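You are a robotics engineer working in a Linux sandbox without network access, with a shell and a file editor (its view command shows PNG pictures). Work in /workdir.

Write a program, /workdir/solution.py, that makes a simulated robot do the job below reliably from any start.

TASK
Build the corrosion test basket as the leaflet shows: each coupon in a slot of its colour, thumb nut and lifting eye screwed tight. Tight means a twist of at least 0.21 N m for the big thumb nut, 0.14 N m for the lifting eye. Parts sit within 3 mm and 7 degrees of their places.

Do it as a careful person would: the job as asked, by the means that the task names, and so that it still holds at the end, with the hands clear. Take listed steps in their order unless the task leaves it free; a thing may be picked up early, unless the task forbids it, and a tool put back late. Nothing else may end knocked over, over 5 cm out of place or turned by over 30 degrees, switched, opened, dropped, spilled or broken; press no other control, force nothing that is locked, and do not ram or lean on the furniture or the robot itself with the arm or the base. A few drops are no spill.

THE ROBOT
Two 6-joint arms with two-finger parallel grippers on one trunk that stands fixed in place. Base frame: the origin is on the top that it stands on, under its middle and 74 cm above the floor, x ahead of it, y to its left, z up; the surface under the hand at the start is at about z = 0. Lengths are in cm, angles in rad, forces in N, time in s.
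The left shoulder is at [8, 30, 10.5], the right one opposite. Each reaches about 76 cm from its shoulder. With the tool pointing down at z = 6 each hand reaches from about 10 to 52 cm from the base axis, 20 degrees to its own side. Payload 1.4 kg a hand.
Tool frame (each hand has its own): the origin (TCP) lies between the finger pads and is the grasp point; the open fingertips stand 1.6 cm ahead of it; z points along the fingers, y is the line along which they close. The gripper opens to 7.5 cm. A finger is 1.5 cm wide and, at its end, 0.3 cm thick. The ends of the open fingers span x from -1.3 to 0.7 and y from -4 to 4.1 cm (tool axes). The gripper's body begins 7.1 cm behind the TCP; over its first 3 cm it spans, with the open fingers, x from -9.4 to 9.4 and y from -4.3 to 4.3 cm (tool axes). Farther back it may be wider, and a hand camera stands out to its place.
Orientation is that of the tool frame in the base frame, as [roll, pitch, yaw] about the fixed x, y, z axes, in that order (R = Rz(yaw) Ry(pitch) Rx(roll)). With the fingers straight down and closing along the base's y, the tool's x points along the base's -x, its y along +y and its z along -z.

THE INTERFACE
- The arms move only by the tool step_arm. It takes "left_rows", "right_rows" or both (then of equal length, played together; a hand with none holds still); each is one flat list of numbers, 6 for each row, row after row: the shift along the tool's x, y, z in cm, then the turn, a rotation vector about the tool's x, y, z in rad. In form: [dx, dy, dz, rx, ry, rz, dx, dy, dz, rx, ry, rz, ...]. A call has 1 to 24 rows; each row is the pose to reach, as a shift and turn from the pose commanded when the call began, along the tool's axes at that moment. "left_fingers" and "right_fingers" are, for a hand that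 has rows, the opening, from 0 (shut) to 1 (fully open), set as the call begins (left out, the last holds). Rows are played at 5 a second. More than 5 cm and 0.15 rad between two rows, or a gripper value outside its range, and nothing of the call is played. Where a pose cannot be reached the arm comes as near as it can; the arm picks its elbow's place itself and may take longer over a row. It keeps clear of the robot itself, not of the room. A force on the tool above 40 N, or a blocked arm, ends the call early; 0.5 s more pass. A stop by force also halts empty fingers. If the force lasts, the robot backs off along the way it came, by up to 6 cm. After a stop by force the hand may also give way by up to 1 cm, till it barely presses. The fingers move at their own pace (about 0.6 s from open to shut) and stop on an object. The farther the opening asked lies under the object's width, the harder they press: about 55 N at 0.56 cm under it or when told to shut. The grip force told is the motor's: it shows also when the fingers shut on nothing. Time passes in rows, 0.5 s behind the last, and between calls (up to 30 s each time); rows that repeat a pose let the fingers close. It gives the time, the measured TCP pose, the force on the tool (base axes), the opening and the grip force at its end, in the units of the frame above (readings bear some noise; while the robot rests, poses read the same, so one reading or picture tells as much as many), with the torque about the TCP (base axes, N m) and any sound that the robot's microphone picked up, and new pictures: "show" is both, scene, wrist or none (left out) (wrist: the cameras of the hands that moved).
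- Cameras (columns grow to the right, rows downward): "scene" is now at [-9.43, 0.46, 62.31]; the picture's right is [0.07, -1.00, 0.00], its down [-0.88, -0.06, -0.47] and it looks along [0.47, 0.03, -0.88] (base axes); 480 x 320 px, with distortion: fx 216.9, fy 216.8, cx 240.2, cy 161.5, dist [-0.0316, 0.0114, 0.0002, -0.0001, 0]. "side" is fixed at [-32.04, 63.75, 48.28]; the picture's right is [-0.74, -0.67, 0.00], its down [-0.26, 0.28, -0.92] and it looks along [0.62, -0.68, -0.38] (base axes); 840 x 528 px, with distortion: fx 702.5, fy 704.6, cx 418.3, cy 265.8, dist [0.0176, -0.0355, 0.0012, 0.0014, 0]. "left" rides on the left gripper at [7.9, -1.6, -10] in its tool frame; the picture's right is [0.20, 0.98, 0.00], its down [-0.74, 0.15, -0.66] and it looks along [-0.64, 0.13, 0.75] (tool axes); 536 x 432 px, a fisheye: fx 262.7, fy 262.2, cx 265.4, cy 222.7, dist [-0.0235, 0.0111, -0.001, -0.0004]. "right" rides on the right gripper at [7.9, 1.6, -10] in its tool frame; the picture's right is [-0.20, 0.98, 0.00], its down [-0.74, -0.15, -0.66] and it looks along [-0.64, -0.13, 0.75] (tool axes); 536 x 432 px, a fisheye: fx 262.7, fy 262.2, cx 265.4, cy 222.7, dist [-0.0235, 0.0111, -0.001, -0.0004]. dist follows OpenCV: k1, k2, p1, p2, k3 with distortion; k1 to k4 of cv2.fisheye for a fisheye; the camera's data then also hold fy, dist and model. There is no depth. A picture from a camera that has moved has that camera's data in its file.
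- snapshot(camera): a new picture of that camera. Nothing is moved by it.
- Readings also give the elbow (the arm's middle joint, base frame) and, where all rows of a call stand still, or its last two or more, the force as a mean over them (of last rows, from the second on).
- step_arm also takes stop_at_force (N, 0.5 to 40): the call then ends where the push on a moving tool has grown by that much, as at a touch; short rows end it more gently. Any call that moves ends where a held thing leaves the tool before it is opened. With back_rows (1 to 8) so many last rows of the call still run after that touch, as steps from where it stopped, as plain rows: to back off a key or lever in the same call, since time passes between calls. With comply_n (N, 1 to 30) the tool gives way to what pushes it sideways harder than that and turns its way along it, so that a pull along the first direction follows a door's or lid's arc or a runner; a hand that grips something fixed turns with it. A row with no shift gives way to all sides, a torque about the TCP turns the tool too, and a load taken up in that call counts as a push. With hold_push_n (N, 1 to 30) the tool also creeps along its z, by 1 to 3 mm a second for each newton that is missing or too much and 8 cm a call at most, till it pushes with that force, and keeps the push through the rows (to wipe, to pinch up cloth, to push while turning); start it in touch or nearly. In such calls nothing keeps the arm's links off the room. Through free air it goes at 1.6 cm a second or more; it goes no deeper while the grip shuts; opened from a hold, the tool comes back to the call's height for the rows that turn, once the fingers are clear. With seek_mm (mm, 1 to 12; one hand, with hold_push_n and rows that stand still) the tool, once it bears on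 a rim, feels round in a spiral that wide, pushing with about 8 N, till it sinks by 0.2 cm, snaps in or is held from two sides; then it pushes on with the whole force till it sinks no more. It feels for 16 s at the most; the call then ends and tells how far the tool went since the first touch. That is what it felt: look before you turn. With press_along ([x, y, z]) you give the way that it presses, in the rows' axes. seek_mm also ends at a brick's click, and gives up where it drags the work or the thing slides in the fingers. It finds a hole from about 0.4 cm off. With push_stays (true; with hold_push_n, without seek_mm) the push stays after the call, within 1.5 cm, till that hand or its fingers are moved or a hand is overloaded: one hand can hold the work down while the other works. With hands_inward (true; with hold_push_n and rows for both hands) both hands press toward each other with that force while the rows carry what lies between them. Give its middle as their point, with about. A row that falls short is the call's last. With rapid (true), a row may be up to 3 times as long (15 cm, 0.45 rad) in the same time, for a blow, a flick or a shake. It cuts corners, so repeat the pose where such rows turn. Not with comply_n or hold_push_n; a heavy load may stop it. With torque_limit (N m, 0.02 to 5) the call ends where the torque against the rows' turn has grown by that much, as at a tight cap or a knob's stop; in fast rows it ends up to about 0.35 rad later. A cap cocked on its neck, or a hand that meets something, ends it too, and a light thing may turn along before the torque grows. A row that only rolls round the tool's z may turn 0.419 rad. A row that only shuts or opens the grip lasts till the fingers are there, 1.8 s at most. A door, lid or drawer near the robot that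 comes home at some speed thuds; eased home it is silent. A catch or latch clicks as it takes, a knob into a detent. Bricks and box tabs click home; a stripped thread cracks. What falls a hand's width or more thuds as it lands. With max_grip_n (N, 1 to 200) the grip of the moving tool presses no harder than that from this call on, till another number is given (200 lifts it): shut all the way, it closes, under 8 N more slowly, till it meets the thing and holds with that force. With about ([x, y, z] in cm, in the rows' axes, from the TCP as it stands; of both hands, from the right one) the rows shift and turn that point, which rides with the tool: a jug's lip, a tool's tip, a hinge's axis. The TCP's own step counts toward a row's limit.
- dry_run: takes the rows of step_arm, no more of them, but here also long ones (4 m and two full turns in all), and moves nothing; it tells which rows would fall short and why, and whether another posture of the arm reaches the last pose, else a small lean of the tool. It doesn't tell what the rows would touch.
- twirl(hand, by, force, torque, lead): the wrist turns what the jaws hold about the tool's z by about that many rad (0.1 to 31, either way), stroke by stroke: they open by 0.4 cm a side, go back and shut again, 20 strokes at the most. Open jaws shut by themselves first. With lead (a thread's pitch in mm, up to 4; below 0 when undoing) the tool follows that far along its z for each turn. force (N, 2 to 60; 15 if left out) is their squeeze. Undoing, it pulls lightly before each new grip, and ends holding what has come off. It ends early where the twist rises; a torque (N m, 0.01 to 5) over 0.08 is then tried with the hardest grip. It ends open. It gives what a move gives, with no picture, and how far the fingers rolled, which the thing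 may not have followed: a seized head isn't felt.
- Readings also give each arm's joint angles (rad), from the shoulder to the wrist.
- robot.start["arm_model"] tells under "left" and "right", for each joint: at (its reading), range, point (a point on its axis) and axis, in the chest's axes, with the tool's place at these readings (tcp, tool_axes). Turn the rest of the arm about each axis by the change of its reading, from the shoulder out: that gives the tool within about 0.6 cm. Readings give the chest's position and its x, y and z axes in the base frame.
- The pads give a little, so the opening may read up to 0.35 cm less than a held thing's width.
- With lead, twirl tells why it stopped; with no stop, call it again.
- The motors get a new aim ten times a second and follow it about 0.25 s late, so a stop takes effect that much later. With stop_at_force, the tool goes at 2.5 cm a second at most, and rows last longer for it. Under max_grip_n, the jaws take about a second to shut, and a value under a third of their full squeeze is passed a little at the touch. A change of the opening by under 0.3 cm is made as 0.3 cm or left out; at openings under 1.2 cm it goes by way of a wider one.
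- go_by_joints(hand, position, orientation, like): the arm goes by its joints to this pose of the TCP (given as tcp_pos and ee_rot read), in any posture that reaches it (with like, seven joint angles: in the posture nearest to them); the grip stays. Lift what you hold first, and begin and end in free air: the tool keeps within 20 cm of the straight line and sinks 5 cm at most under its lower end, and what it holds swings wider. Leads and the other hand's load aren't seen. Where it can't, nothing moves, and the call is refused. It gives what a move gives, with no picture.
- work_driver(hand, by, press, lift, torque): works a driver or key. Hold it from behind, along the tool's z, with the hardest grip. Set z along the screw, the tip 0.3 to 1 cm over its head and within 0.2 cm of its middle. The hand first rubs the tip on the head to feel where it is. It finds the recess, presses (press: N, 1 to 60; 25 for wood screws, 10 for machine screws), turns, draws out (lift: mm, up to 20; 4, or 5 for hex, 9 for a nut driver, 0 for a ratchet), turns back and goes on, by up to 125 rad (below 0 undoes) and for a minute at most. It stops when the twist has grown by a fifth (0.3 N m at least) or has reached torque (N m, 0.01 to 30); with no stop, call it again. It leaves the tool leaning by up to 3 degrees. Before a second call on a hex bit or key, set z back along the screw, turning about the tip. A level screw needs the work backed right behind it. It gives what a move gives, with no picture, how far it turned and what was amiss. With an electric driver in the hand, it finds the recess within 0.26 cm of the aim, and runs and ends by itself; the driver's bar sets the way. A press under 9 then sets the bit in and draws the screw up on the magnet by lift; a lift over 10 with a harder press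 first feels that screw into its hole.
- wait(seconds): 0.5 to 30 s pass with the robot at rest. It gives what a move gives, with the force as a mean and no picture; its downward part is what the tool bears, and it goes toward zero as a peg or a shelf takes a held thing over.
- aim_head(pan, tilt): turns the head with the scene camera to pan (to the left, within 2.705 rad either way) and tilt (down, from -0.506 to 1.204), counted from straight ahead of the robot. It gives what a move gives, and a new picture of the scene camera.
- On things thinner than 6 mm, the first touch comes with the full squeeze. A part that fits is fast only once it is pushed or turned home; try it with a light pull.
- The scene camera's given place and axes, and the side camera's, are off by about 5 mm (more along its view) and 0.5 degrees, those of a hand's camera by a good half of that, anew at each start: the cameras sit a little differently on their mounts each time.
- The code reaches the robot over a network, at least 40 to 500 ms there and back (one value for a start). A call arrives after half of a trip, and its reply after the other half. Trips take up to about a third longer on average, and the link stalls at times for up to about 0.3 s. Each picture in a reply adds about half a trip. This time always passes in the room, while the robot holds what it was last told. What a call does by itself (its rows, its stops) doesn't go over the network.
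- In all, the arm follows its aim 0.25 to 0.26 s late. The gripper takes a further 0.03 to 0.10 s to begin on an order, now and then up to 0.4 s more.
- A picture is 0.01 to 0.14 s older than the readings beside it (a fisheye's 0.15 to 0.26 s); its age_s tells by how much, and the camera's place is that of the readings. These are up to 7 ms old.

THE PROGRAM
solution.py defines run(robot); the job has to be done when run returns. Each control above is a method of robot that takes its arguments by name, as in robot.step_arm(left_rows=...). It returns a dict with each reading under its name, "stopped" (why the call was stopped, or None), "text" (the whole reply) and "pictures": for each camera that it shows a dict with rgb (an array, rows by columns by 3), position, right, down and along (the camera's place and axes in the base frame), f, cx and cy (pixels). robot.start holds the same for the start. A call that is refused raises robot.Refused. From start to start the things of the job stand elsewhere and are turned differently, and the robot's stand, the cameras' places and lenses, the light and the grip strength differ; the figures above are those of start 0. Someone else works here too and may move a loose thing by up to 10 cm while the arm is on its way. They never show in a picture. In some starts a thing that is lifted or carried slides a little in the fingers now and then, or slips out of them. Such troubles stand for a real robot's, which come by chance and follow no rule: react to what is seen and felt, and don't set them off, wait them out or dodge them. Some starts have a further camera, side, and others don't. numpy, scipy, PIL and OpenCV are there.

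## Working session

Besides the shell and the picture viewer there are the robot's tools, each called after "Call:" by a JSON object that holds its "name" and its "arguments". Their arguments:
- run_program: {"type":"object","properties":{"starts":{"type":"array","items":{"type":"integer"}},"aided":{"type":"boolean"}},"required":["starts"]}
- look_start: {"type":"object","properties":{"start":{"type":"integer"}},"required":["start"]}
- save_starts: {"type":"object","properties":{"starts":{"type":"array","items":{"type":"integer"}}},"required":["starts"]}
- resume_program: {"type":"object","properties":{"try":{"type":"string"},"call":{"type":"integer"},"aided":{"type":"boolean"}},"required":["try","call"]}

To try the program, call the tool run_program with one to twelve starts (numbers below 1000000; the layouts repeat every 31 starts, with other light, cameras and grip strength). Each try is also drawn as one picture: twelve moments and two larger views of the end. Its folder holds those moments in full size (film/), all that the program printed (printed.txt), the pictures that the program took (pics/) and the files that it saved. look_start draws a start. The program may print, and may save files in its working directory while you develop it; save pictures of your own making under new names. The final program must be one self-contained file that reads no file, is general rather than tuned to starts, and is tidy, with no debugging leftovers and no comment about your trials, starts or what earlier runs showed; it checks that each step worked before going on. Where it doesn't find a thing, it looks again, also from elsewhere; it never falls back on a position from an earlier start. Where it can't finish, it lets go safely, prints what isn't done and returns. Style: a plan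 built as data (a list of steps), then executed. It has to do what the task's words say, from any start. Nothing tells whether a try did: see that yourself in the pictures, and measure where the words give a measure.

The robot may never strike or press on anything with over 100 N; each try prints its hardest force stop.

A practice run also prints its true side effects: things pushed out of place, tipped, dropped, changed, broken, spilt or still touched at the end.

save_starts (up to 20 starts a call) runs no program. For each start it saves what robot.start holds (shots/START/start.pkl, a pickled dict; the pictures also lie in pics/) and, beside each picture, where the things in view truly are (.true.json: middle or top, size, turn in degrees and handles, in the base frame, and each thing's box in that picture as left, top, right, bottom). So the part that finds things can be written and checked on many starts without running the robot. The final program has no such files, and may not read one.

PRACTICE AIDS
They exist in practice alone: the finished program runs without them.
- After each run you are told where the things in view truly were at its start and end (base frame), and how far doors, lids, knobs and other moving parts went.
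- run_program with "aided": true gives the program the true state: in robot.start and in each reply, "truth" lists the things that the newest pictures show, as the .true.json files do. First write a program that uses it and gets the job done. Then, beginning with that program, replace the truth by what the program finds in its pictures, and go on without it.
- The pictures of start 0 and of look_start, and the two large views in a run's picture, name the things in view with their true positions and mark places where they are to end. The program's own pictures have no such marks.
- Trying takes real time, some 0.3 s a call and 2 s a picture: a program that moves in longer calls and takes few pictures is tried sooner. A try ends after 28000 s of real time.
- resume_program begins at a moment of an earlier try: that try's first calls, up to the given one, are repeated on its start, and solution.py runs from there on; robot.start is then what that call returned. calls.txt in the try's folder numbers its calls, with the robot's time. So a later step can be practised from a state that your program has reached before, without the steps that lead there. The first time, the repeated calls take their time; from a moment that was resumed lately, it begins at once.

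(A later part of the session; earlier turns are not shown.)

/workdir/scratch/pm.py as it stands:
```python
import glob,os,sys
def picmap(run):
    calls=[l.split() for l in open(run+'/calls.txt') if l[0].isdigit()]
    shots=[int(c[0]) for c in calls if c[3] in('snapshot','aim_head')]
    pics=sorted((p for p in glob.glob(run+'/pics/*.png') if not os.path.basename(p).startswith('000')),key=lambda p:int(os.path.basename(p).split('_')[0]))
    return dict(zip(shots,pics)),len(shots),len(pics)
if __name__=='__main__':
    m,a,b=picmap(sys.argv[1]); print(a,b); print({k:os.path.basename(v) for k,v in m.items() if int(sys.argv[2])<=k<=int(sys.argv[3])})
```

```bash
cd /workdir && cat src/j_skills.py
```

```text
# ---------------------------------------------------------------- handling the parts

# Places to try around a seat. They reach farther along x, the way in which a part can slide between the fingers.
PECKS = [AXIS] * 2 + sorted((polar(0.1 * np.sqrt(i), 2.4 * i) for i in range(2, 90)),
                            key=lambda place: np.hypot(place[0], 2 * place[1]))[:30]
PITCH, RACK_DEPTH = 0.125, 1.4
ATTEMPTS = 10
WIGGLES = np.array([0, 2, -2, 4, -4, 6, -6, 9, -9]) * DEG


class Builder:
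    """Carries out the steps of the plan."""

    def __init__(self, robot, plan):
        self.bench, self.plan = Bench(robot), plan
        self.eyes, self.planner = Eyes(self.bench), Planner(self.bench)
        self.things, self.arms = self.bench.things, list(self.bench.arms.values())
        self.backdrop = None

    # ------------------------------------------------------------ finding things

    def calibrate(self, step):
        """Finds how the cameras sit on the hands, and takes the arms out of the head's view."""
        for arm in self.arms:
            if not arm.parked:
                if not self.eyes.find_mount(arm, arm.look()):
                    self.eyes.find_mount(arm, arm.look())
                arm.follow(np.linspace(arm.joints, PARKED * [0, 1, 1, 1, 1, 1], 6)[1:])
                self.bench.park(arm)

    def find(self, step):
        """Finds everything, has a close look at it, and numbers the coupons like the slots of their colours."""
        self.survey([name for name in LOOKS if name not in self.things or not self.things[name].sighted])
        small = sorted(("sleeve", "nut", "eye"), key=lambda name: -self.things[name].middle[1])
        left = [name for name in small if self.things[name].middle[1] > 0]
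        orders = {}
        for name in ["keeper", "carrier", "foot", *left, "rack", *small[len(left):]]:
            arm, view = self.locate(self.things[name])
            self.note_clutter()
            if name in ("carrier", "rack"):
                orders[name] = self.sort_by_metal(arm, view, self.things[name])
        coupons = [thing for thing in self.things.values() if thing.kind == "coupon"]
        for slot, seat in zip(orders["carrier"], [coupons[i].local for i in orders["rack"]]):
            coupons[slot].local = seat
        for arm in sorted(self.arms, key=lambda arm: arm.parked):
            self.acquaint(arm)

    def acquaint(self, arm):
        """Has an arm look at the foot and the rack, if its calibration leaves their places open."""
        for name in ("foot", "rack"):
            if self.eyes.spread(arm, landmark=name)[:2].max() > 0.9:
                self.look_at(self.things[name], [arm])

    def note_clutter(self):
        """Takes for clutter whatever the head saw at first and no thing accounts for."""
        self.backdrop.explain(BASES + [row for thing in self.things.values() for row in thing.blocks()])
        self.bench.clutter = self.backdrop.clutter()

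    def sort_by_metal(self, arm, view, thing):
        """The numbers of the two copper, the two brass and the two steel slots or coupons."""
        tints = self.eyes.tints(arm, view, thing)
        for arm, T in self.planner.viewpoints(thing, self.arms)[1:5] + [(None, None)]:
            redness, greenness = tints.T
            by_redness = np.argsort(-redness)
            order = sorted(by_redness[:4], key=lambda i: greenness[i] - redness[i]) + list(by_redness[4:])
            distinct = -np.diff(redness[by_redness])[3] > 0.25 and np.diff((greenness - redness)[order])[1] > 0.08
            if distinct and np.isfinite(tints).all():
                return [int(i) for pair in np.reshape(order, (3, 2)) for i in sorted(pair)]
            if arm:
                self.bench.go(arm, T)
                view = self.eyes.look(arm, thing)
                if self.eyes.see(arm, view, thing):
                    fresh = self.eyes.tints(arm, view, thing)
                    tints = np.where(np.isnan(fresh), tints, fresh)
        raise Trouble(f"cannot tell the colours on the {thing.name}")

    def survey(self, names, doubted=()):
        """Finds these things roughly by their colours, less readily at the doubted places."""
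        missing, best = list(names), {name: (0.2, None) for name in names}
        for number, survey in enumerate(self.eyes.outlooks()):
            known = [thing for thing in self.things.values() if thing.root.name not in missing]
            survey.explain([row for thing in known for row in thing.blocks()])
            for name in list(missing):
                discs = [part for part in self.bench.family(self.things[name]) if part.kind in ("carrier", "keeper")] \
                    if name == "foot" and name in self.things else []
                for T, likeness in survey.candidates(name, max([part.middle[2] for part in discs], default=None)):
                    likeness *= 0.5 ** sum(norm(T[:2, 3] - place) < 2.5 for place in doubted)
                    if likeness > best[name][0]:
                        best[name] = likeness, T @ at(0, 0, 0, yaw_of(self.things[name].pose) if discs else 0)
                if best[name][1] is not None:
                    thing = self.bench.add(name, at_rest(name, best[name][1])[0])
                    survey.explain([row for member in self.bench.family(thing) for row in member.blocks()])
                if best[name][0] > 0.5:
                    missing.remove(name)
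            if number == 0 and len(names) == len(LOOKS):
                self.backdrop = Survey(survey.view)
                self.note_clutter()
            if not missing:
                break
        lost = [name for name in names if best[name][1] is None]
        if lost:
            raise Trouble("cannot find the " + ", ".join(lost))

    def look_at(self, thing, arms, tries=2):
        """Looks at a thing from above, and from elsewhere if it is not seen. Returns the arm and its view, or None."""
        for arm, T in self.planner.viewpoints(thing, arms)[:tries]:
            self.bench.go(arm, T, None if self.bench.borne_by(arm) else Arm.OPEN)
            view = self.eyes.look(arm, thing)
            if self.eyes.see(arm, view, thing):
                return arm, view
            if self.eyes.survey().is_bare(thing.middle):
                break
        return None

    def locate(self, thing):
        """Has a close look at a thing on the bench, and searches for it if it is not where it was."""
        doubted = []
        for attempt in range(5):
            if attempt and thing.kind in RESTS:
                return self.hunt(thing)
            if attempt:
                self.survey([thing.name], doubted[1:])
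            seen = self.look_at(thing, self.arms)
            if seen:
                return seen
            doubted.append(thing.middle[:2])
        raise Trouble(f"cannot make out the {thing.name}")

    def seek(self, arm, thing):
        """Locates what an arm's camera has missed. If the other camera sees it unmoved, the arm calibrates again."""
        before = thing.middle
        if self.locate(thing)[0] is not arm and norm(thing.middle - before) < 1.0:
            self.bench.calibration.doubt(arm.side)
            self.acquaint(arm)

    def inspect(self, thing, xy):
        """Looks at a place from two sides. Returns an arm and its view if the small part is there, however it lies."""
        tops, free, surveys, sights = self.bench.tops(thing, xy), self.bench.free_for(thing), [], []
        self.bench.add(thing.name, at_rest(thing.kind, at(*xy, tops[:, 6].max()))[0])
        for arm, T in self.planner.viewpoints(thing, self.arms)[:2]:
            self.bench.go(arm, T, Arm.OPEN)
            surveys.append(self.eyes.single_out(self.eyes.survey(arm), thing, 0.25))
            sights.append((surveys[-1].view, self.eyes.screens(arm, [thing], SUNK)))
        T, match = Silhouettes(thing.kind, surveys, free).find(xy, tops, 4.0) if surveys else (None, 0.0)
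        if match < 0.3:
            return None
        if self.bench.add(thing.name, T).kind == "coupon":
            self.eyes.find_lean(sights, thing)
        view = surveys[-1].view
        return (arm, view) if self.eyes.see(arm, view, thing) else self.look_at(thing, self.arms)

    def hunt(self, thing, away=0.0):
        """Searches the bench for a small part, at least so far away from its noted place. In vain, its note stays."""
        noted, last, tried = (thing.local, thing.bearer, thing.posture), thing.middle, []
        for number, survey in enumerate(self.eyes.outlooks()):
            self.eyes.single_out(survey, thing, 0.5)
            if number == 0 and self.backdrop:
                survey.ignore_unchanged(self.backdrop)
            for xy in patches(survey, thing.kind, self.bench.free_for(thing), last)[:2 if number else 3] + [last[:2]]:
                if all(norm(xy - other) > 3 for other in tried):
                    tried.append(xy)
                    seen = self.inspect(thing, xy)
                    if seen and norm(thing.middle - last) >= away:
                        return seen
                    thing.local, thing.bearer, thing.posture = noted
        raise Trouble(f"cannot find the {thing.name}")

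    def review(self):
        """Finds again whatever has left its place on the bench."""
        scene = self.eyes.survey()
        gone = [thing for thing in self.bench.borne_by(None) if scene.is_bare(thing.middle)]
        large = [thing.name for thing in gone if thing.kind not in RESTS]
        if large:
            self.survey(large)
        for thing in gone:
            self.locate(thing)

    # ------------------------------------------------------------ taking and leaving

    def pick(self, thing, grip):
        """Takes hold of a thing and lifts it, unless it turns out to be elsewhere."""
        arm, handle, planned = grip.arm, grip.handle, thing.pose
        arm.handle, rise = handle, 3.0 if thing.lying else handle.hover
        target = inv(grip.bearer.pose) @ grip.goal if grip.bearer else grip.goal
        self.bench.go(arm, moved(planned @ grip.hold, rise * UP), handle.width + 1.8)
        if not self.eyes.see(arm, self.eyes.look(arm, thing), thing.root):
            self.seek(arm, thing.root)
            return
        change = twist(inv(planned) @ thing.pose)
        if norm(change[:3]) > 1.2 or norm(change[3:]) > 0.2:
            return
        T = thing.pose @ grip.hold
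        if not arm.aim_known:
            arm.settle(moved(T, rise * UP), PAD, 1.0)
        arm.straight(moved(T, handle.press * UP), moved(T, rise * UP), pace=0.8)
        arm.settle(moved(T, handle.press * UP), PAD, 0.15)
        if handle.press:
            arm.straight(moved(T, -handle.press * UP), moved(T, handle.press * UP), pace=0.3)
        arm.fingers(0, handle.squeeze, 5)
        thing.origin = thing.local if thing.bearer else thing.grounded, thing.bearer
        thing.target = target, grip.bearer
        off = twist(inv(arm.pose) @ thing.pose @ grip.hold) * [1, 0, 1, 0, 1, 0]
        thing.local, thing.bearer, arm.load = pose(off[:3], off[3:]) @ inv(grip.hold), arm, handle.weight
        if not handle.fits(arm.gap):
            raise Trouble(f"the fingers missed the {thing.name}")
        arm.straight(moved(arm.pose, 3.0 * UP), pace=0.7)

    def check_hold(self, thing):
        """Makes sure that the hand still has the thing, and sees how. Returns the picture."""
        arm = thing.bearer
        view = arm.look()
        if not arm.handle.fits(arm.gap):
            raise Trouble(f"the {thing.name} has slipped out of the fingers")
        self.eyes.see(arm, view, thing)
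        return view

    def let_go(self, thing):
        """Opens the fingers where the thing rests at its target, and backs away."""
        arm, handle, T = thing.bearer, thing.bearer.handle, thing.bearer.pose
        arm.load = 0.0
        arm.play([arm.command_for(arm.joints)[0]] * 2)
        arm.fingers(handle.width + 0.9, rows=2)
        thing.local, thing.bearer = thing.target
        self.bench.withdraw(arm, T, handle.hover)

    def put_down(self, thing):
        """Leaves a held thing at its target, which is a seat in the rack or a place on the bench."""
        arm, (goal, bearer) = thing.bearer, thing.target
        if bearer:
            self.insert(thing, RACK_DEPTH)
            self.let_go(thing)
            return
        self.bench.go(arm, moved(goal, 3.0 * UP) @ inv(thing.local))
        self.check_hold(thing)
        T = goal @ inv(thing.local)
        arm.straight(moved(T, -0.25 * UP), moved(T, 3.0 * UP), pace=0.5)
        self.let_go(thing)
        self.locate(self.bench.add(thing.name, goal))

    def fetch(self, step):
        """Takes the step's part in a grip that suits its place, after putting it down more handily if need be."""
        thing, base = self.things[step.part], self.things[step.on]
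        for _ in range(8):
            if thing.held and thing.target[1] is base:
                T = self.planner.as_held(thing, base.pose @ step.seat, step.depth + 0.8)
                if T is not None:
                    thing.target = inv(base.pose) @ T, base
                    return
                thing.target = thing.origin
            if thing.held:
                self.put_down(thing)
            self.review()
            grip = self.planner.choose(thing, Goal(base.pose @ step.seat, base, step.depth + 0.8))
            if not grip.merit:
                self.locate(thing.root)
                raise Trouble(f"no grip suits the {thing.name}")
            self.pick(thing, grip)
        raise Trouble(f"cannot get hold of the {thing.name}")

    # ------------------------------------------------------------ putting together

    def take_aim(self, thing, depth, first):
        """Sees the held part and its place in one picture, and brings it over that place.

        first tells with which of the three best viewpoints to begin."""
        arm, (seat, base) = thing.bearer, thing.target
        before, poses = base.pose, self.planner.aiming_poses(arm, thing, base.pose @ seat @ at(0, 0, depth))[:3]
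        for T in poses[first:] + poses[:first]:
            self.bench.go(arm, T)
            if self.eyes.see(arm, self.check_hold(thing), base.root):
                break
        else:
            if not self.look_at(base.root, [arm]):
                self.seek(arm, base.root)
        if norm((base.pose - before)[:3, 3]) > 2.0:
            raise Trouble(f"the {base.name} has been moved")
        self.bench.approach(arm, base.pose @ seat @ at(0, 0, depth + 1.0) @ inv(thing.local))

    def push_to(self, arm, thing, seat, height, pace):
        """Lowers the held part along the upright of its seat; returns by how much it stays above that height."""
        start, end = (seat @ at(0, 0, z) @ inv(thing.local) for z in (thing.height_over(seat), height))
        arm.straight(end, start, pace)
        return thing.height_over(seat) - height

    def enter(self, arm, thing, seat, height):
        """Holds the part just above the height at which it meets its guide, and tries whether it goes in.

        A hand that is held level gives way too easily to push the part down a chamfer, so it rubs it in."""
        T = seat @ at(0, 0, height + 0.35) @ inv(thing.local)
        arm.straight(T, pace=1.0)
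        arm.settle(T, thing.local[:3, 3], 0.1)
        deep, least = (1.4, 0.62) if height > 3 else (1.0, 0.38)
        if self.push_to(arm, thing, seat, height - deep, 0.25) > deep - least and T[2, 2] > -0.7:
            arm.rub(moved(T, -(deep + 0.35) * UP))
        return thing.height_over(seat) < height - least

    def push_home(self, arm, thing, seat):
        """Whether the held part goes all the way down into its seat."""
        return self.push_to(arm, thing, seat, -0.45, 0.5) < 1.1

    def insert(self, thing, depth, catch=0.0):
        """Lowers the held part into its place; where it does not go in at once, tries a little to each side.

        A part that meets the rim too early or too late has slid in the fingers."""
        arm, (seat, base), gripped, slid = thing.bearer, thing.target, thing.local, False
        for attempt, peck in enumerate(PECKS):
            if attempt in (0, 1, 6, 14, 22) or slid:
                self.take_aim(thing, depth, attempt // 6)
            goal = moved(base.pose @ seat, apply(at(0, 0, 0, closing_yaw(arm.pose)), peck))
            entered = self.enter(arm, thing, goal, depth)
            if entered and depth > 3:
                return self.slide_down(arm, thing, goal, depth, catch)
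            if entered and self.push_home(arm, thing, goal):
                return
            slid = entered or 0.25 < thing.height_over(goal) - depth < 0.9
            if slid:
                thing.local = gripped
                thing.local = inv(arm.pose) @ moved(thing.pose, (depth - thing.height_over(goal)) * UP)
            self.push_to(arm, thing, goal, depth + 0.8, 0.6)
        raise Trouble(f"the {thing.name} does not go into its place")

    def slide_down(self, arm, thing, seat, depth, catch):
        """Takes the held part down the rod. One that binds well down the rod slides home when the fingers ease."""
        for height in np.arange(depth - 3.5, catch + 0.9, -2.5):
            short = self.push_to(arm, thing, seat, height, 0.8)
            if short > 1.0 and not catch and height + short < depth - 2.5:
                return
            if short > 1.0:
                raise Trouble(f"the {thing.name} sticks on the rod")
        if catch:
            seat = next((seat @ at(0, 0, 0, yaw) for yaw in WIGGLES
                         if self.enter(arm, thing, seat @ at(0, 0, 0, yaw), catch)), seat)
        if not self.push_home(arm, thing, seat) and catch:
            raise Trouble(f"the {thing.name} does not go home")

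    def confirm(self, arm, thing):
        """Makes sure that the thing is in its place, and searches for it if it is not seen there."""
        if not (self.eyes.see(arm, arm.look(), thing) or self.look_at(thing, self.arms, 3 + 3 * thing.mishaps)):
            thing.mishaps += 1
            if thing.kind in RESTS:
                self.hunt(thing)
            raise Trouble(f"the {thing.name} is not seen in its place")

    def fit(self, step):
        """Puts a part in its place."""
        thing = self.things[step.part]
        if thing.bearer is not self.things[step.on]:
            self.fetch(step)
            self.insert(thing, step.depth, step.catch)
            self.let_go(thing)
        self.confirm(min(self.arms, key=lambda arm: arm.parked), thing)

    def sweep(self, arm, frame, hold, start, end):
        """Takes the tool round the upright of frame, from one angle to another."""
        angles = np.linspace(start, end, int(abs(end - start) / 0.3) + 2)[1:]
        arm.follow([arm.solve(frame @ at(0, 0, 0, angle) @ hold) for angle in angles], rapid=True)

    def screw(self, step):
        """Screws the part down in half turns, with smaller steps as the twist rises, until it is well past tight."""
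        thing, base = self.things[step.part], self.things[step.on]
        grip = self.planner.stroke(thing, base.pose @ step.seat)
        if not grip.merit:
            raise Trouble(f"no hand can turn the {thing.name}")
        arm, hold, facing = grip.arm, grip.hold, closing_yaw(grip.hold)
        arm.handle = grip.handle
        angle = wrap(yaw_of(inv(step.seat) @ thing.local) - facing, PI) if thing.kind == "eye" else PI / 2
        self.bench.go(arm, base.pose @ step.seat @ at(0, 0, 0, angle) @ hold, STROKE_GAP)
        if not self.eyes.see(arm, arm.look(), base):
            self.seek(arm, base)
            raise Trouble(f"the {base.name} is not where it was")
        frame, torque, strained = base.pose @ step.seat, step.torque, 0.0
        arm.settle(frame @ at(0, 0, 0, angle) @ hold, PAD)
        for _ in range(int(2 * step.depth / PITCH) + 8):
            arm.fingers(0, 60, 3)
            while angle > 1e-6 - PI / 2:
                turn = min(PI / 6 if torque < 0.5 * step.torque else 0.14, angle + PI / 2)
                self.sweep(arm, frame, hold, angle, angle - turn)
                angle, torque = angle - turn, arm.twisting()
                thing.local = at(*thing.local[:3, 3], yaw_of(step.seat) + facing + angle)
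                strained = (strained + turn) * (torque > 1.2 * step.torque)
                if strained > 0.2 and (torque > step.torque + 0.15 or strained > 1.0):
                    arm.fingers(STROKE_GAP, rows=2)
                    thing.local[:3, 3] = step.seat[:3, 3]
                    self.bench.withdraw(arm, arm.pose, 3.0)
                    base.sighted = False  # The twist may have turned it on the bench.
                    return self.confirm(arm, thing)
            arm.fingers(STROKE_GAP, rows=2)
            self.sweep(arm, frame, hold, angle, PI / 2)
            angle = PI / 2
        raise Trouble(f"the {thing.name} does not get tight")

    def stand(self, step):
        """Stands the foot where the hands can work on it, after making room for it if need be."""
        foot, rest = self.things[step.part], self.plan[self.plan.index(step) + 1:]
        for attempt in range(8):
            thing = self.bench.held()
            if thing:
                self.put_down(thing)
            if thing is foot:
                return
            self.review()
            grip, cost = self.planner.station(rest)
            in_the_way = self.planner.clearing(rest) if cost > 20 and attempt < 4 else None
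            if not in_the_way and not grip:
                return
            self.pick(*in_the_way or (foot, grip))
        raise Trouble("cannot get hold of the foot")

    # ------------------------------------------------------------ carrying out a step

    def recover(self, step):
        """Gets the hands clear after a mishap, and finds out what has become of the part that was held."""
        thing, arm = self.bench.held(), min(self.arms, key=lambda arm: arm.parked)
        places = [(local, bearer, bearer.pose @ local if bearer else local)
                  for local, bearer in ((thing.target, thing.origin) if thing else ())]
        under = [place for place in places if norm((place[2] - thing.pose)[:2, 3]) < 3.0]
        if thing and arm.handle.fits(arm.gap):
            for _, bearer, T in under[:1]:
                rise = (step.depth if bearer is self.things.get(step.on) else RACK_DEPTH) + 1.0 - thing.height_over(T)
                if rise > 0:
                    arm.straight(moved(arm.pose, rise * UP), pace=0.8)
            return
        if thing:
            fallen, arm.load = at_rest(thing.kind, at(*thing.middle[:2], 0, yaw_of(thing.pose)))[0], 0.0
            thing.local, thing.bearer = under[0][:2] if under else (fallen, None)
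            thing.mishaps += 1
            if thing.bearer is None:
                self.bench.add(thing.name, thing.local)
        if arm.handle and not arm.parked:
            arm.fingers(max(arm.gap, arm.handle.width + 1.2))
            self.bench.withdraw(arm, arm.pose, arm.handle.hover)
        if thing and thing.kind in RESTS:
            if not (under and (thing.bearer is None or thing.mishaps % 2) and self.look_at(thing, [arm])):
                self.hunt(thing)
        elif thing and not (under and self.look_at(thing, [arm])):
            self.locate(self.bench.add(thing.name, fallen))

    def perform(self, step):
        """Carries out a step, and tries again after a mishap.

        Where it keeps failing with a small part on the bench, something else may have been taken for that part."""
        thing = self.things.get(step.part)
        for attempt in range(ATTEMPTS):
            try:
                if attempt:
                    self.recover(step)
                if attempt % 4 == 3 and thing and thing.kind in RESTS and thing.bearer is None:
                    self.hunt(thing, away=3.0)
                return getattr(self, step.action)(step)
            except Trouble:
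                if attempt == ATTEMPTS - 1:
                    raise

    def finish(self, step):
        """Puts back whatever is still held, and takes both hands away."""
        thing = self.bench.held()
        if thing:
            thing.target = thing.origin
            self.put_down(thing)
        for arm in self.arms:
            self.bench.park(arm)
```

```bash
cd /workdir && cat src/i_sight.py src/k_job.py; cat scratch/t2.py
```

```text
# ---------------------------------------------------------------- seeing

OUTLOOKS = [("right", 45, -14), ("right", 24, -12), ("left", 22, -15), ("left", 24, 12), ("left", 45, 14),
            ("right", 22, 15)]
# How far a part may be shifted in its seat, and by how many degrees it may lean there.
PLAY_IN = {"rack": (0.4, 8), "carrier": (0.1, 4)}
SUNK = 0.7


class Eyes:
    """Finds things in the pictures and keeps the bench's notes up to date."""

    def __init__(self, bench):
        self.bench = bench

    def survey(self, arm=None):
        """The colours in a new picture of the head's camera, or of an open hand's."""
        survey = Survey(arm.look() if arm else View(self.bench.robot.snapshot(camera="scene")["pictures"]["scene"]))
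        survey.explain(BASES + [UPPER_ARMS[side] for side, other in self.bench.arms.items() if other.parked])
        if arm:
            for way in (1, -1):
                outline = [(x, way * y, z) for y in (3.4, 6.2) for x, z in ((1, 2), (-1, 2), (1, -7), (-10, -7))]
                survey.cover(apply(arm.pose, outline))
            survey.colours[int(0.6 * len(survey.colours)):] = Survey.NAMES.index("known")
        return survey

    def outlooks(self):
        """Surveys of the bench: from the head, then from the hands where they are empty."""
        bench = self.bench
        for arm in bench.arms.values():
            bench.park(arm)
        bench.robot.aim_head(pan=0.0, tilt=1.1)
        yield self.survey()
        for side, x, y in OUTLOOKS:
            arm = bench.arms[side]
            if not bench.borne_by(arm):
                bench.go(arm, tool((x, y, 0), heading(side, (x, y)), 0.55) @ at(0, 0, -23), Arm.OPEN)
                yield self.survey(arm)

    def single_out(self, survey, thing, margin):
        """Leaves out of a survey what might be taken for this small part."""
        for other in self.bench.things.values():
            if other is not thing and COLOURS[other.kind]:
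                survey.explain(other.blocks(), margin, COLOURS[thing.kind] - COLOURS[other.kind])
        survey.ignore_wide(thing.middle, 4.8)
        return survey

    def screens(self, arm, but, sunk=0.0):
        """The solids that may hide something from the arm's camera. Sunk a little, they hide nothing that lies on them."""
        others = [thing for thing in self.bench.things.values() if thing not in but]
        return [solid_at(arm.pose, solid) for solid in hand_solids(arm.gap)] \
            + [solid for thing in others for solid in thing.solids(moved(thing.pose, -sunk * UP))]

    @staticmethod
    def model(frame, shown, members=()):
        """The edges of the shown things in the axes of frame; each of the members may hide them."""
        poses = {thing: inv(frame) @ thing.pose for thing in [*shown, *members]}
        solids = {thing: thing.solids(poses[thing]) for thing in members}

        def edges(eye):
            rows = []
            for thing in shown:
                own = placed(poses[thing], thing.edges(apply(inv(poses[thing]), eye)))
                others = [solid for other in members if other is not thing for solid in solids[other]]
                rows.append(own[~hidden(eye, own[:, :3] + 0.12 * UP, others, 0.08)])
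            return np.concatenate(rows)
        return edges

    def find_mount(self, arm, view):
        """Finds the camera's place on the hand from the outline of the open fingers."""
        calibration, edges = self.bench.calibration, finger_edges(arm.gap)
        predict = lambda state: inv(arm.mount @ calibration.mount_error(arm.side, state))
        spread, reaches = [0.3] * 3 + [0.004] * 3, (9, 7, 5, 3, 2, 1.5, 1.5)
        found = fit(view, lambda eye: edges, view.pose @ predict(None), spread, (), reaches)
        noise = np.diag(np.square([0.02, 0.01, 0.03, 0.003, 0.003, 0.003]))
        return found.share > 0.7 and calibration.update(predict, calibration.slots[arm.side][9:15],
                                                        inv(view.pose) @ found.pose, found.information, noise)

    def spread(self, arm, T=None, landmark=None):
        """How far something at T, or a landmark, may seem to lie off, by what the calibration does not know."""
        calibration = self.bench.calibration
        slots = np.r_[calibration.slots[arm.side], calibration.slots.get(landmark, ())].astype(int)
        predict = lambda state: inv(arm.camera(state)) @ (calibration.landmark(landmark, state) if landmark else T)
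        J = calibration.jacobian(predict, slots)
        return np.sqrt(np.diag(J @ calibration.covariance @ J.T + 4 * calibration.PLAY))

    def sight(self, arm, view, thing, in_passing=False):
        """Fits a landmark with what it bears, and lets the calibration learn from it."""
        calibration, name, family = self.bench.calibration, thing.name, self.bench.family(thing)
        shown = [member for member in family if name == "rack" or member.kind in Calibration.LANDMARKS]
        model, screens = self.model(thing.pose, shown, family), self.screens(arm, family)
        spread = self.spread(arm, landmark=name)
        heights = np.array([0, -1, 1, -2, 2]) * max(spread[2], 0.2)
        guesses, span = [calibration.landmark(name) @ at(0, 0, z) for z in heights], max(2.5 * spread[:2].max(), 0.8)
        if in_passing and (span > 2.5 or len(visible_edges(view, model, guesses[0], screens)) < 60):
            return False
        loose, step = np.maximum(spread, [0.5, 0.5, 0.25, 0, 0, 0.05]), max(0.12, span / 18)
        reaches = (3, 2, 1.5, 1.5) if spread[3:].max() < 0.012 else (8, 6, 5, 4, 3, 2, 1.5, 1.5)
        if not thing.sighted and name == "rack":
            guesses = [guess @ at(0, 0, 0, yaw * DEG + half)
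                       for guess in guesses for yaw in (-4, 0, 4) for half in (0, PI)]
        elif not thing.sighted:
            def round_edges(eye):
                edges = model(eye)
                return edges[np.abs(np.linalg.norm(edges[:, :2], axis=1) - 3.5) > 2.05]
            turn = 55 if len(family) > 1 else 180
            guess = search(view, round_edges, guesses, span, step, screens)
            rough = fit(view, round_edges, guess, loose, screens, reaches)
            guesses, span = [rough.pose @ at(0, 0, 0, yaw) for yaw in np.arange(-turn, turn, 2.5) * DEG], 0.0
        found = fit(view, model, search(view, model, guesses, span, step, screens), loose, screens, reaches)
        yaw_known = thing.sighted or found.information[5, 5] >= 1e4
        if found.share < (0.75 if in_passing else 0.6) or found.count < 25 or not yaw_known:
            return False
        seen = inv(view.pose) @ found.pose
        learn = lambda: calibration.update(lambda state: inv(arm.camera(state)) @ calibration.landmark(name, state),
                                           np.r_[calibration.slots[arm.side], calibration.slots[name]],
                                           seen, found.information / (4 if in_passing else 1), calibration.PLAY)
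        if not (thing.sighted and learn()):
            if in_passing:
                return False
            calibration.put(name, found.pose, (2.0, 2.0, 0.3))
            level = abs(found.pose[2, 3]) < 1.0 and tilt_of(found.pose) < 2.5 * DEG
            if not (learn() or level and found.share > 0.8):
                return False
        for landmark in self.bench.borne_by(None):
            if landmark.name in Calibration.LANDMARKS:
                landmark.local = calibration.landmark(landmark.name)
        view.pose = arm.camera()
        if not in_passing:
            thing.local, thing.sighted = view.pose @ seen, True
        return True

    def look(self, arm, but):
        """A picture of the arm's camera; the calibration learns from the landmarks that it shows besides this thing."""
        view = arm.look()
        for thing in self.bench.borne_by(None):
            if thing.name in Calibration.LANDMARKS and thing.sighted and thing is not but.root \
                    and norm(thing.middle - view.pose[:3, 3]) < 38:
                self.sight(arm, view, thing, in_passing=True)
        return view

    def spot(self, arm, view, thing):
        """Fits a small part on the bench; a guard rod that lies, both ways round."""
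        frame, lying, options = thing.pose @ inv(thing.posture), thing.lying, []
        frame, screens = at(*frame[:2, 3], 0, yaw_of(frame)), self.screens(arm, [thing], SUNK * (thing.kind not in LOOKS))
        spread = [1, 1, self.spread(arm, frame)[2], 0.005, 0.005, 0.2 if lying else 0.01]
        any_way = thing.kind == "eye" and not thing.sighted
        yaws = np.arange(0, 360, 12) if any_way else (0, -3, 3, -6, 6) if lying else (0,)
        guesses, two_ways = [frame @ at(0, 0, 0, yaw * DEG) for yaw in yaws], lying and thing.kind == "guard"
        edges = LYING_EDGES.get(thing.kind, thing.edges) if lying else thing.edges
        for posture in [thing.posture, thing.posture @ end_for_end(thing.shape[-1][-1])][:1 + two_ways]:
            model = lambda eye: placed(posture, edges(apply(inv(posture), eye)))
            guess = search(view, model, guesses, 2.0 if thing.sighted else 3.5, 0.15, screens)
            options.append((fit(view, model, guess, spread, screens), posture))
        found, posture = max(options, key=lambda option: option[0].count)
        if found.share < (0.4 if thing.kind in LYING_EDGES else 0.55) or found.count < 15:
            return False
        thing.local, thing.posture, thing.sighted = at(*found.pose[:3, 3], yaw_of(found.pose)) @ posture, posture, True
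        return True

    def find_lean(self, sights, thing):
        """Notes that a coupon leans, if its outline then fits much better. A sight is a view with its screens."""
        def fitted(T, view, screens, turn):
            guess = search(view, thing.edges, [T], 1.2, 0.1, screens)
            return fit(view, thing.edges, guess, [0.6] * 3 + [turn] * 3, screens, (6, 5, 4, 3, 2, 1.5, 1.5))

        found = lambda T: sum(fitted(T, *sight, 0.02).count for sight in sights)
        level = np.cross(thing.pose[:3, 2], UP) / np.sin(tilt_of(thing.pose))
        tipped = [pose(thing.middle, angle * DEG * level) @ pose(-thing.middle) @ thing.pose for angle in (0, -14, 14)]
        best = max((fitted(T, *sight, 0.15).pose for T in tipped for sight in sights), key=found)
        if norm((best - thing.pose)[2, :3]) > 0.1 and found(best) > 1.15 * found(thing.pose):
            self.bench.add(thing.name, best)

    def variants(self, frame, thing):
        """The thing's edges as they are lit on the bench, and, less to be trusted, against any background."""
        lit = self.model(frame, [thing])
        return (lit, 0.0), (lambda eye: np.maximum(lit(eye), [-np.inf] * 9 + [1]), 0.1)

    def refine(self, arm, view, thing):
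        """Whether a part is seen where it is to sit on another."""
        if thing.deceives(view.pose[:3, 3]):
            return False
        screens, spread = self.screens(arm, [thing]), [0.08, 0.08, 0.1, 0.02, 0.02, 0.05]
        least = {"eye": 0.35, "coupon": 0.55}.get(thing.kind, 0.48)
        for yaw in np.array([0, 15, -15, 30, 45]) * DEG if thing.kind == "eye" else (0.0,):
            for model, doubt in self.variants(thing.pose, thing):
                guess = thing.pose @ at(0, 0, 0, yaw)
                if thing.bearer.kind in PLAY_IN:
                    span, most = PLAY_IN[thing.bearer.kind]
                    leaning = [guess @ pose(rotvec=(tilt * DEG, 0, 0)) for tilt in range(-most, most + 1, 2)]
                    guess = search(view, model, leaning, span, 0.1, screens)
                found = fit(view, model, guess, spread, screens, (3, 2, 1.5, 1.5))
                if found.share - doubt > least and found.count >= 8:
                    return True
        return False

    def in_hand(self, arm, view, thing):
        """Fits a held part, which may have slid or swivelled between the fingers."""
        frame, screens = arm.pose @ pose(PAD), self.screens(arm, [thing])
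        swivelled, options = [frame @ pose(rotvec=(0, angle * DEG, 0)) for angle in range(-15, 16, 3)], []
        sunk = [moved(frame, -depth * UP) for depth in np.arange(-0.2, 1.45, 0.05)]
        for model, handicap in self.variants(frame, thing):
            slid = search(view, model, swivelled, 0.9, 0.1, screens, frame[:3, [0, 2]].T)
            for guess, doubt in ((frame, 0.0), (search(view, model, sunk, 0.0, 1.0, screens), 0.05), (slid, 0.22)):
                found = fit(view, model, guess, [0.15, 0.05, 0.08, 0.01, 0.025, 0.015], screens, (4, 3, 2, 1.5, 1.5))
                options.append((found.share * (found.count >= 8) - doubt - handicap, found.pose))
        share, T = max(options, key=lambda option: option[0])
        if share > 0.4:
            thing.local = inv(arm.pose) @ T @ inv(frame) @ thing.pose
        return share > 0.4

    def see(self, arm, view, thing):
        """Fits a thing wherever it is noted to be; False if it is not there."""
        if thing.bearer is arm:
            return self.in_hand(arm, view, thing)
        if thing.bearer is not None:
            return self.see(arm, view, thing.root) and self.refine(arm, view, thing)
        return self.sight(arm, view, thing) if thing.name in Calibration.LANDMARKS else self.spot(arm, view, thing)

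    def tints(self, arm, view, thing):
        """Redness and greenness of the carrier's six slot marks or the rack's six coupons; NaN for one not seen."""
        if thing.kind == "carrier":
            marks = [(x, y, 1.82) for x in np.linspace(2.9, 4.3, 5) for y in (-0.56, 0.56)]
            patches = [(thing, apply(thing.pose @ at(0, 0, 0, i * PI / 3), marks)) for i in range(6)]
        else:
            face = [(x, 0, z) for x in (-0.5, 0, 0.5) for z in np.linspace(3.5, 6.5, 5)]
            patches = [(part, apply(part.pose, face)) for part in self.bench.borne_by(thing) if part.kind == "coupon"]
        tints = np.full((6, 2), np.nan)
        for i, (part, points) in enumerate(patches):
            uv = view.project(points)
            clear = view.inside(uv) & ~hidden(view.pose[:3, 3], points, self.screens(arm, [part]), 0.1)
            if clear.sum() >= 3:
                red, green, blue = np.log(np.maximum(np.median(view.sample(uv[clear]), 0), 0) + 4)
                tints[i] = red - blue, green - blue
        return tints
# ---------------------------------------------------------------- the plan

class Step:
    """One thing to do. seat is the part's place on the part that it goes on.

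    It meets its guide at depth above the seat, and a pin or the rods' tips at catch above it."""

    def __init__(self, action, part, on=None, seat=None, depth=0.0, catch=0.0, torque=None):
        self.action, self.part, self.on, self.seat = action, part, on, seat
        self.depth, self.catch, self.torque = depth, catch, torque


PLAN = [
    Step("calibrate", "cameras"),
    Step("find", "parts"),
    Step("stand", "foot"),
    Step("fit", "carrier", "foot", at(0, 0, 1.5), depth=13.3, catch=1.5),
    Step("fit", "sleeve", "foot", at(0, 0, 5.1), depth=9.7),
    *[Step("fit", f"coupon {i + 1}", "carrier", at(*polar(SLOT_RADIUS, i * PI / 3, 0.4), i * PI / 3), depth=1.4)
      for i in range(6)],
    *[Step("fit", f"guard rod {i + 1}", "carrier", at(*polar(HOLE_RADIUS, angle, 0.4)), depth=1.4)
      for i, angle in enumerate(HOLE_ANGLES)],
    Step("fit", "keeper", "foot", at(0, 0, 9.1), depth=5.7, catch=0.9),
    Step("fit", "washer", "foot", at(0, 0, 11.5), depth=3.3),
    Step("fit", "nut", "foot", at(0, 0, 12.85), depth=1.95),
    Step("screw", "nut", "foot", at(0, 0, 12.0), depth=0.85, torque=0.21),
    Step("fit", "eye", "foot", at(0, 0, 14.1), depth=0.7),
    Step("screw", "eye", "foot", at(0, 0, 13.6), depth=0.5, torque=0.14),
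]
CLEAR_HANDS = Step("finish", "hands")


def run(robot):
    builder, to_do = Builder(robot, PLAN), list(PLAN)
    try:
        while to_do:
            builder.perform(to_do[0])
            del to_do[0]
        print("The basket is built, with the thumb nut and the lifting eye tight.")
    except Exception as trouble:  # Whatever it is, the hands still have to let go.
        print(f"Stopped: {trouble}. Not done: " + ", ".join(f"{step.action} {step.part}" for step in to_do) + ".")
    try:
        builder.perform(CLEAR_HANDS)
    except Trouble as trouble:
        print(f"The hands are not clear: {trouble}.")
exec(open('/workdir/dev/insp.py').read())
Dev.logf=open('/dev/null','w'); fit=_fit
kind=sys.argv[1]; done={}
for run,c0,c1,name,xy,nfit,t in cases('04[1-8]_*'):
    if not name.startswith(tuple(kind.split(','))): continue
    key=(run,name,round(xy[0]/1.5),round(xy[1]/1.5))
    if key in done: continue
    done[key]=1
    eyes,thing,shots,truth=load(run,c0,c1,name,xy,nfit)
    l=[u for u in loose(truth,thing.kind) if norm(np.array(u['centre'][:2])-xy)<11]
    if not l and len(sys.argv)<3: continue
    bench=eyes.bench; tops=bench.tops(thing,xy); free=bench.free_for(thing)
    if not l and not free[cells_of(xy)]: continue
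    bench.add(name,at_rest(thing.kind,at(*xy,tops[:,6].max()))[0])
    S=[]; sights=[]
    for arm,pic in shots:
        v=posed(arm,pic); S.append(eyes.single_out(eyes.survey(arm),thing,.25)); sights.append((v,eyes.screens(arm,[thing],SUNK)))
    sil=Silhouettes(thing.kind,S,free); T,m=sil.find(xy,tops,4.0)
    d=lambda:f'{thing.middle} t{tilt_of(thing.pose)/DEG:.0f} r{np.arcsin(abs(thing.pose[2,0]))/DEG:.0f}'
    bench.add(name,T); out=f'{run[-3:]} {c0} {name[:5]} TRUE {[(u["centre"],u["tilt"]) for u in l]} sil {m:.2f} {d()}'
    if m>.3:
        if thing.kind=='coupon':
            eyes.find_lean(sights,thing)
            if norm(thing.pose-T)>1e-6: out+=' LEAN '+d()
        ok=eyes.see(arm,v,thing); out+=f' see {ok} {thing.middle}'
        if ok and l:
            step=next(s for s in PLAN if s.part==name); base=bench.things[step.on]
            for a in bench.arms.values(): a.__dict__.pop('look',None)
            g=Planner(bench).choose(thing,Goal(base.pose@step.seat,base,step.depth+.8)); out+=' '+_desc(g)
    print(out,flush=True)
```

```bash
cd /workdir && time python3 scratch/t2.py coupon 2>&1 | cut -c1-330; cat dev/slip.py dev/r5.py; cat dev/insp.py
```

```text
215 197 coupo TRUE [([35.0, -0.5, 1.0], 90)] sil 0.97 [36.07 -0.1   1.  ] t90 r90 see True [36.05 -0.23  1.03] grip(0.6 right w0.3 lean 90/90 to None)
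222 225 coupo TRUE [([44.5, 2.7, 1.0], 90)] sil 0.74 [44.36  3.02  1.  ] t90 r90 see True [44.41  2.98  0.9 ] grip(1.6 left w0.3 lean 75/105 to None)
234 211 coupo TRUE [([38.8, -4.7, 0.2], 90)] sil 0.96 [37.63 -5.47  0.15] t90 r0 see True [38.01 -5.58 -0.13] grip(1.8 left w2.0 lean -75/75 to None)
235 230 coupo TRUE [([34.8, -5.9, 0.2], 90)] sil 0.98 [36.04 -5.6   0.15] t90 r0 see True [36.46 -5.58 -0.24] grip(0.0 left w2.0 lean 57/57 to carrier)
235 278 coupo TRUE [([34.8, -5.9, 0.2], 90)] sil 0.99 [36.13 -5.56  0.15] t90 r0 see True [36.53 -5.6  -0.23] grip(0.0 left w2.0 lean 57/57 to carrier)
236 155 coupo TRUE [([23.7, -10.8, 3.0], 76)] sil 0.75 [ 24.17 -10.78   1.92] t90 r0 LEAN [ 24.2  -10.84   2.76] t104 r15 see True [ 24.19 -10.83   2.77] grip(1.3 right w2.0 lean -57/57 to carrier)
237 264 coupo TRUE [([36.6, 2.5, 1.0], 90)] sil 0.74 [35.83  2.38  1.  ] t90 r90 see True [35.95  2.34  0.8 ] grip(2.2 left w0.3 lean -50/50 to carrier)
239 125 coupo TRUE [([24.7, -5.3, 4.7], 37)] sil 0.47 [23.87 -5.53  4.42] t140 r15 see False [23.87 -5.53  4.42]
239 136 coupo TRUE [([24.7, -5.3, 4.7], 37)] sil 0.49 [23.81 -5.65  4.32] t41 r4 LEAN [23.37 -5.08  5.07] t33 r2 see False [23.37 -5.08  5.07]
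239 195 coupo TRUE [([24.7, -5.3, 4.7], 37)] sil 0.45 [23.61 -5.56  4.11] t38 r8 LEAN [23.46 -5.08  4.92] t38 r6 see True [23.65 -5.34  4.91] grip(0.8 left w2.0 lean -50/50 to None)
239 287 coupo TRUE [([24.7, -5.3, 4.7], 37)] sil 0.46 [23.72 -5.51  4.32] t145 r21 LEAN [23.4  -5.61  4.31] t143 r0 see True [23.62 -5.53  4.49] grip(0.8 left w2.0 lean -75/105 to None)
239 334 coupo TRUE [([24.7, -5.3, 4.7], 37)] sil 0.57 [23.51 -5.31  4.35] t146 r10 LEAN [23.62 -5.46  4.42] t142 r4 see True [23.62 -5.46  4.43] grip(0.8 left w2.0 lean 75/105 to None)
240 138 coupo TRUE [([29.4, 5.8, 1.0], 90)] sil 0.98 [29.39  6.04  1.  ] t90 r90 see True [29.45  6.    0.94] grip(1.6 left w0.3 lean 90/90 to None)
241 133 coupo TRUE [([18.6, -13.2, 2.0], 90)] sil 0.95 [ 18.   -13.52   1.88] t90 r0 LEAN [ 18.07 -13.22   1.64] t89 r9 see True [ 18.21 -13.31   1.5 ] grip(0.0 left w2.0 lean 57/57 to carrier)
241 218 coupo TRUE [([18.6, -13.2, 2.0], 90)] sil 0.84 [ 17.89 -13.46   1.95] t90 r0 LEAN [ 17.41 -13.32   1.87] t101 r9 see True [ 17.44 -13.31   1.85] grip(1.0 right w2.0 lean 90/90 to None)
242 183 coupo TRUE [([23.1, -3.2, 2.9], 75)] sil 0.82 [22.09 -3.76  1.88] t90 r0 LEAN [22.26 -3.39  2.6 ] t103 r6 see True [22.01 -3.88  2.59] grip(1.1 right w2.0 lean -75/75 to None)
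242 200 coupo TRUE [([23.1, -3.2, 2.9], 75)] sil 0.79 [22.31 -3.58  2.42] t101 r26 LEAN [22.82 -2.97  2.09] t102 r5 see True [22.37 -3.25  2.47] grip(0.4 right w2.0 lean -65/65 to None)
242 239 coupo TRUE [([23.1, -3.2, 2.9], 75)] sil 0.66 [22.15 -3.48  2.8 ] t90 r90 see False [22.15 -3.48  2.8 ]
242 264 coupo TRUE [([23.1, -3.2, 2.9], 75)] sil 0.82 [22.42 -3.    1.95] t90 r0 LEAN [22.23 -3.22  2.48] t101 r6 see True [22.38 -3.21  2.42] grip(1.8 right w2.0 lean -65/65 to None)
242 312 coupo TRUE [([23.1, -3.2, 2.9], 75)] sil 0.66 [22.16 -3.47  2.8 ] t90 r90 LEAN [22.04 -3.84  2.68] t101 r74 see False [22.04 -3.84  2.68]
243 183 coupo TRUE [([29.6, 0.4, 2.0], 90)] sil 0.81 [29.86  0.02  1.84] t90 r0 see True [29.77 -0.17  2.11] grip(1.5 left w2.0 lean 75/105 to None)
245 175 coupo TRUE [([32.0, -4.2, 1.0], 90)] sil 0.80 [32.68 -4.15  1.  ] t90 r90 see True [32.38 -4.08  1.19] grip(2.2 left w0.3 lean -50/50 to carrier)
# ---- simulated slips: Dev.slips maps a part's name to the number of commands after the grip at which it is let go
Dev.slips = {}; Dev.fuse = None
_play = Arm.play
def _play_slip(self, commands, opening=None, **options):
    if Dev.fuse is not None and Dev.fuse[0] is self and opening is None:
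        commands = np.array(commands)
        if len(commands) > Dev.fuse[1]:
            k, Dev.fuse = Dev.fuse[1], None
            if k: _play(self, commands[:k], **options)
            try: _play(self, np.r_[commands[k:k + 2]], self.gap + 0.45)
            except Trouble: pass
            _play(self, [self.aim] * 3, 0)
            self.aim_known = True
            log('SIMULATED SLIP at', self.pose[:3, 3])
            raise Trouble('simulated slip')
        Dev.fuse[1] -= len(commands)
    return _play(self, commands, opening, **options)
Arm.play = _play_slip
_fits = Handle.fits
def _fits_slip(self, gap):
    f = sys._getframe(1)
    if f.f_code.co_name == 'pick' and f.f_locals['thing'].name in Dev.slips and _fits(self, gap):
        Dev.fuse = [f.f_locals['arm'], Dev.slips.pop(f.f_locals['thing'].name)]
    return _fits(self, gap)
Handle.fits = _fits_slip
def go_on(robot, b, first):
    for step in PLAN[first:]:
        try:
            save_state(b, f'{PLAN.index(step)} {step.action} {step.part}')
            b.perform(step)
        except Exception as e:
            log(traceback.format_exc()); print('FAIL', step.action, step.part, repr(e))
            if not isinstance(e, Trouble) or b.bench.held() or step.part.split()[0] not in ('coupon', 'guard', 'washer'): break
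    else:
        b.perform(CLEAR_HANDS); save_state(b, 'end')
        e = evaluate(robot); log('EVAL', e); print(e)
    print('t', Dev.t, 'calls', Dev.calls)
def run(robot):
    rng = np.random.default_rng(int(abs(robot.start['left_tcp_pos'][0]) * 1000 + robot.start['right_tcp_pos'][2] * 100))
    names = [f'coupon {rng.integers(1, 7)}', f'guard rod {rng.integers(1, 4)}', *rng.choice(['sleeve', 'washer', 'nut', 'eye', 'keeper'], 3, replace=False)]
    Dev.slips = {str(n): int(rng.integers(7, 14)) for n in names}; print(Dev.slips)
    robot = Wrapped(robot); go_on(robot, Builder(robot, PLAN), 0)
exec(open('/workdir/dev/off.py').read().split("if __name__")[0])
import re, json
sys.path.insert(0,'/workdir/scratch')
from pm import picmap
def cases(pattern):
    for run in sorted(glob.glob('/workdir/runs/'+pattern)):
        if not os.path.exists(run+'/log.txt'): continue
        L=open(run+'/log.txt').read().split('\n'); nfit=0; cur=None; seen=set()
        for l in L:
            m=re.match(r'\[\s*(\d+)\s+\S+\]\s+(.*)',l)
            if not m: continue
            c,t=int(m[1]),m[2].lstrip('.')
            if t.startswith('fit') and t[3].isdigit(): nfit=int(re.match(r'fit(\d+)',t)[1])
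            m=re.match(r'inspect (.*?) \[\s*(\S+)\s+(\S+?)\s*\]',t)
            if m: cur=(c,m[1],np.array([float(m[2]),float(m[3])]))
            if t.startswith('=find'): yield run,cur[0],c,cur[1],cur[2],nfit,t
_maps={}
def load(run,c0,c1,name,xy,nfit):
    if run not in _maps: _maps[run]=picmap(run)[0]
    ns=sorted(int(os.path.basename(p)[:-4]) for p in glob.glob(run+'/sees/*.pkl'))
    after=[n for n in ns if n>nfit]
    n=after[0] if after else ns[-1]
    eyes,_,_,_,truth=load_state(f'{run}/sees/{n}.pkl',None)
    bench=eyes.bench
    for t in bench.things.values(): t.edges,t.shape=KINDS[t.kind]
    st=max(int(os.path.basename(p)[:-4]) for p in glob.glob(run+'/states/*.pkl') if int(os.path.basename(p)[:-4])<=c0)
    bench.clutter=load_state(f'{run}/states/{st}.pkl',None).bench.clutter
    thing=bench.things[name]; shots=[]
    for k,p in _maps[run].items():
        if c0<k<=c1 and 'scene' not in p:
            side=p.split('_')[-1][:-4]; pic=json.load(open(p[:-4]+'.json')); pic['rgb']=np.array(Image.open(p).convert('RGB')); shots.append((bench.arms[side],pic))
    Dev.truth=truth
    return eyes,thing,shots,truth
def posed(arm,pic):
    view=View(pic); arm.read=inverse(arm.side,view.pose@inv(arm.mount)); arm.gap=7.5; arm.parked=False; view.pose=arm.camera(); arm.look=lambda:view
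    for o in (): pass
    return view
def loose(truth,kind):
    names=[TRUE_NAMES[kind]] if kind in TRUE_NAMES else ['guard rod'] if kind=='guard' else [c+' coupon' for c in('copper','brass','steel')]
    l=[t for n in names for t in truth.get(n,[])]
    if kind in('guard','coupon'): l=[t for t in l if t['tilt']>9 or min(abs(t['foot_top_z'][0]-z) for z in(.4,2.0,1.93))>.09]
    return l
real	1m40.196s
user	1m37.397s
sys	0m1.816s
```

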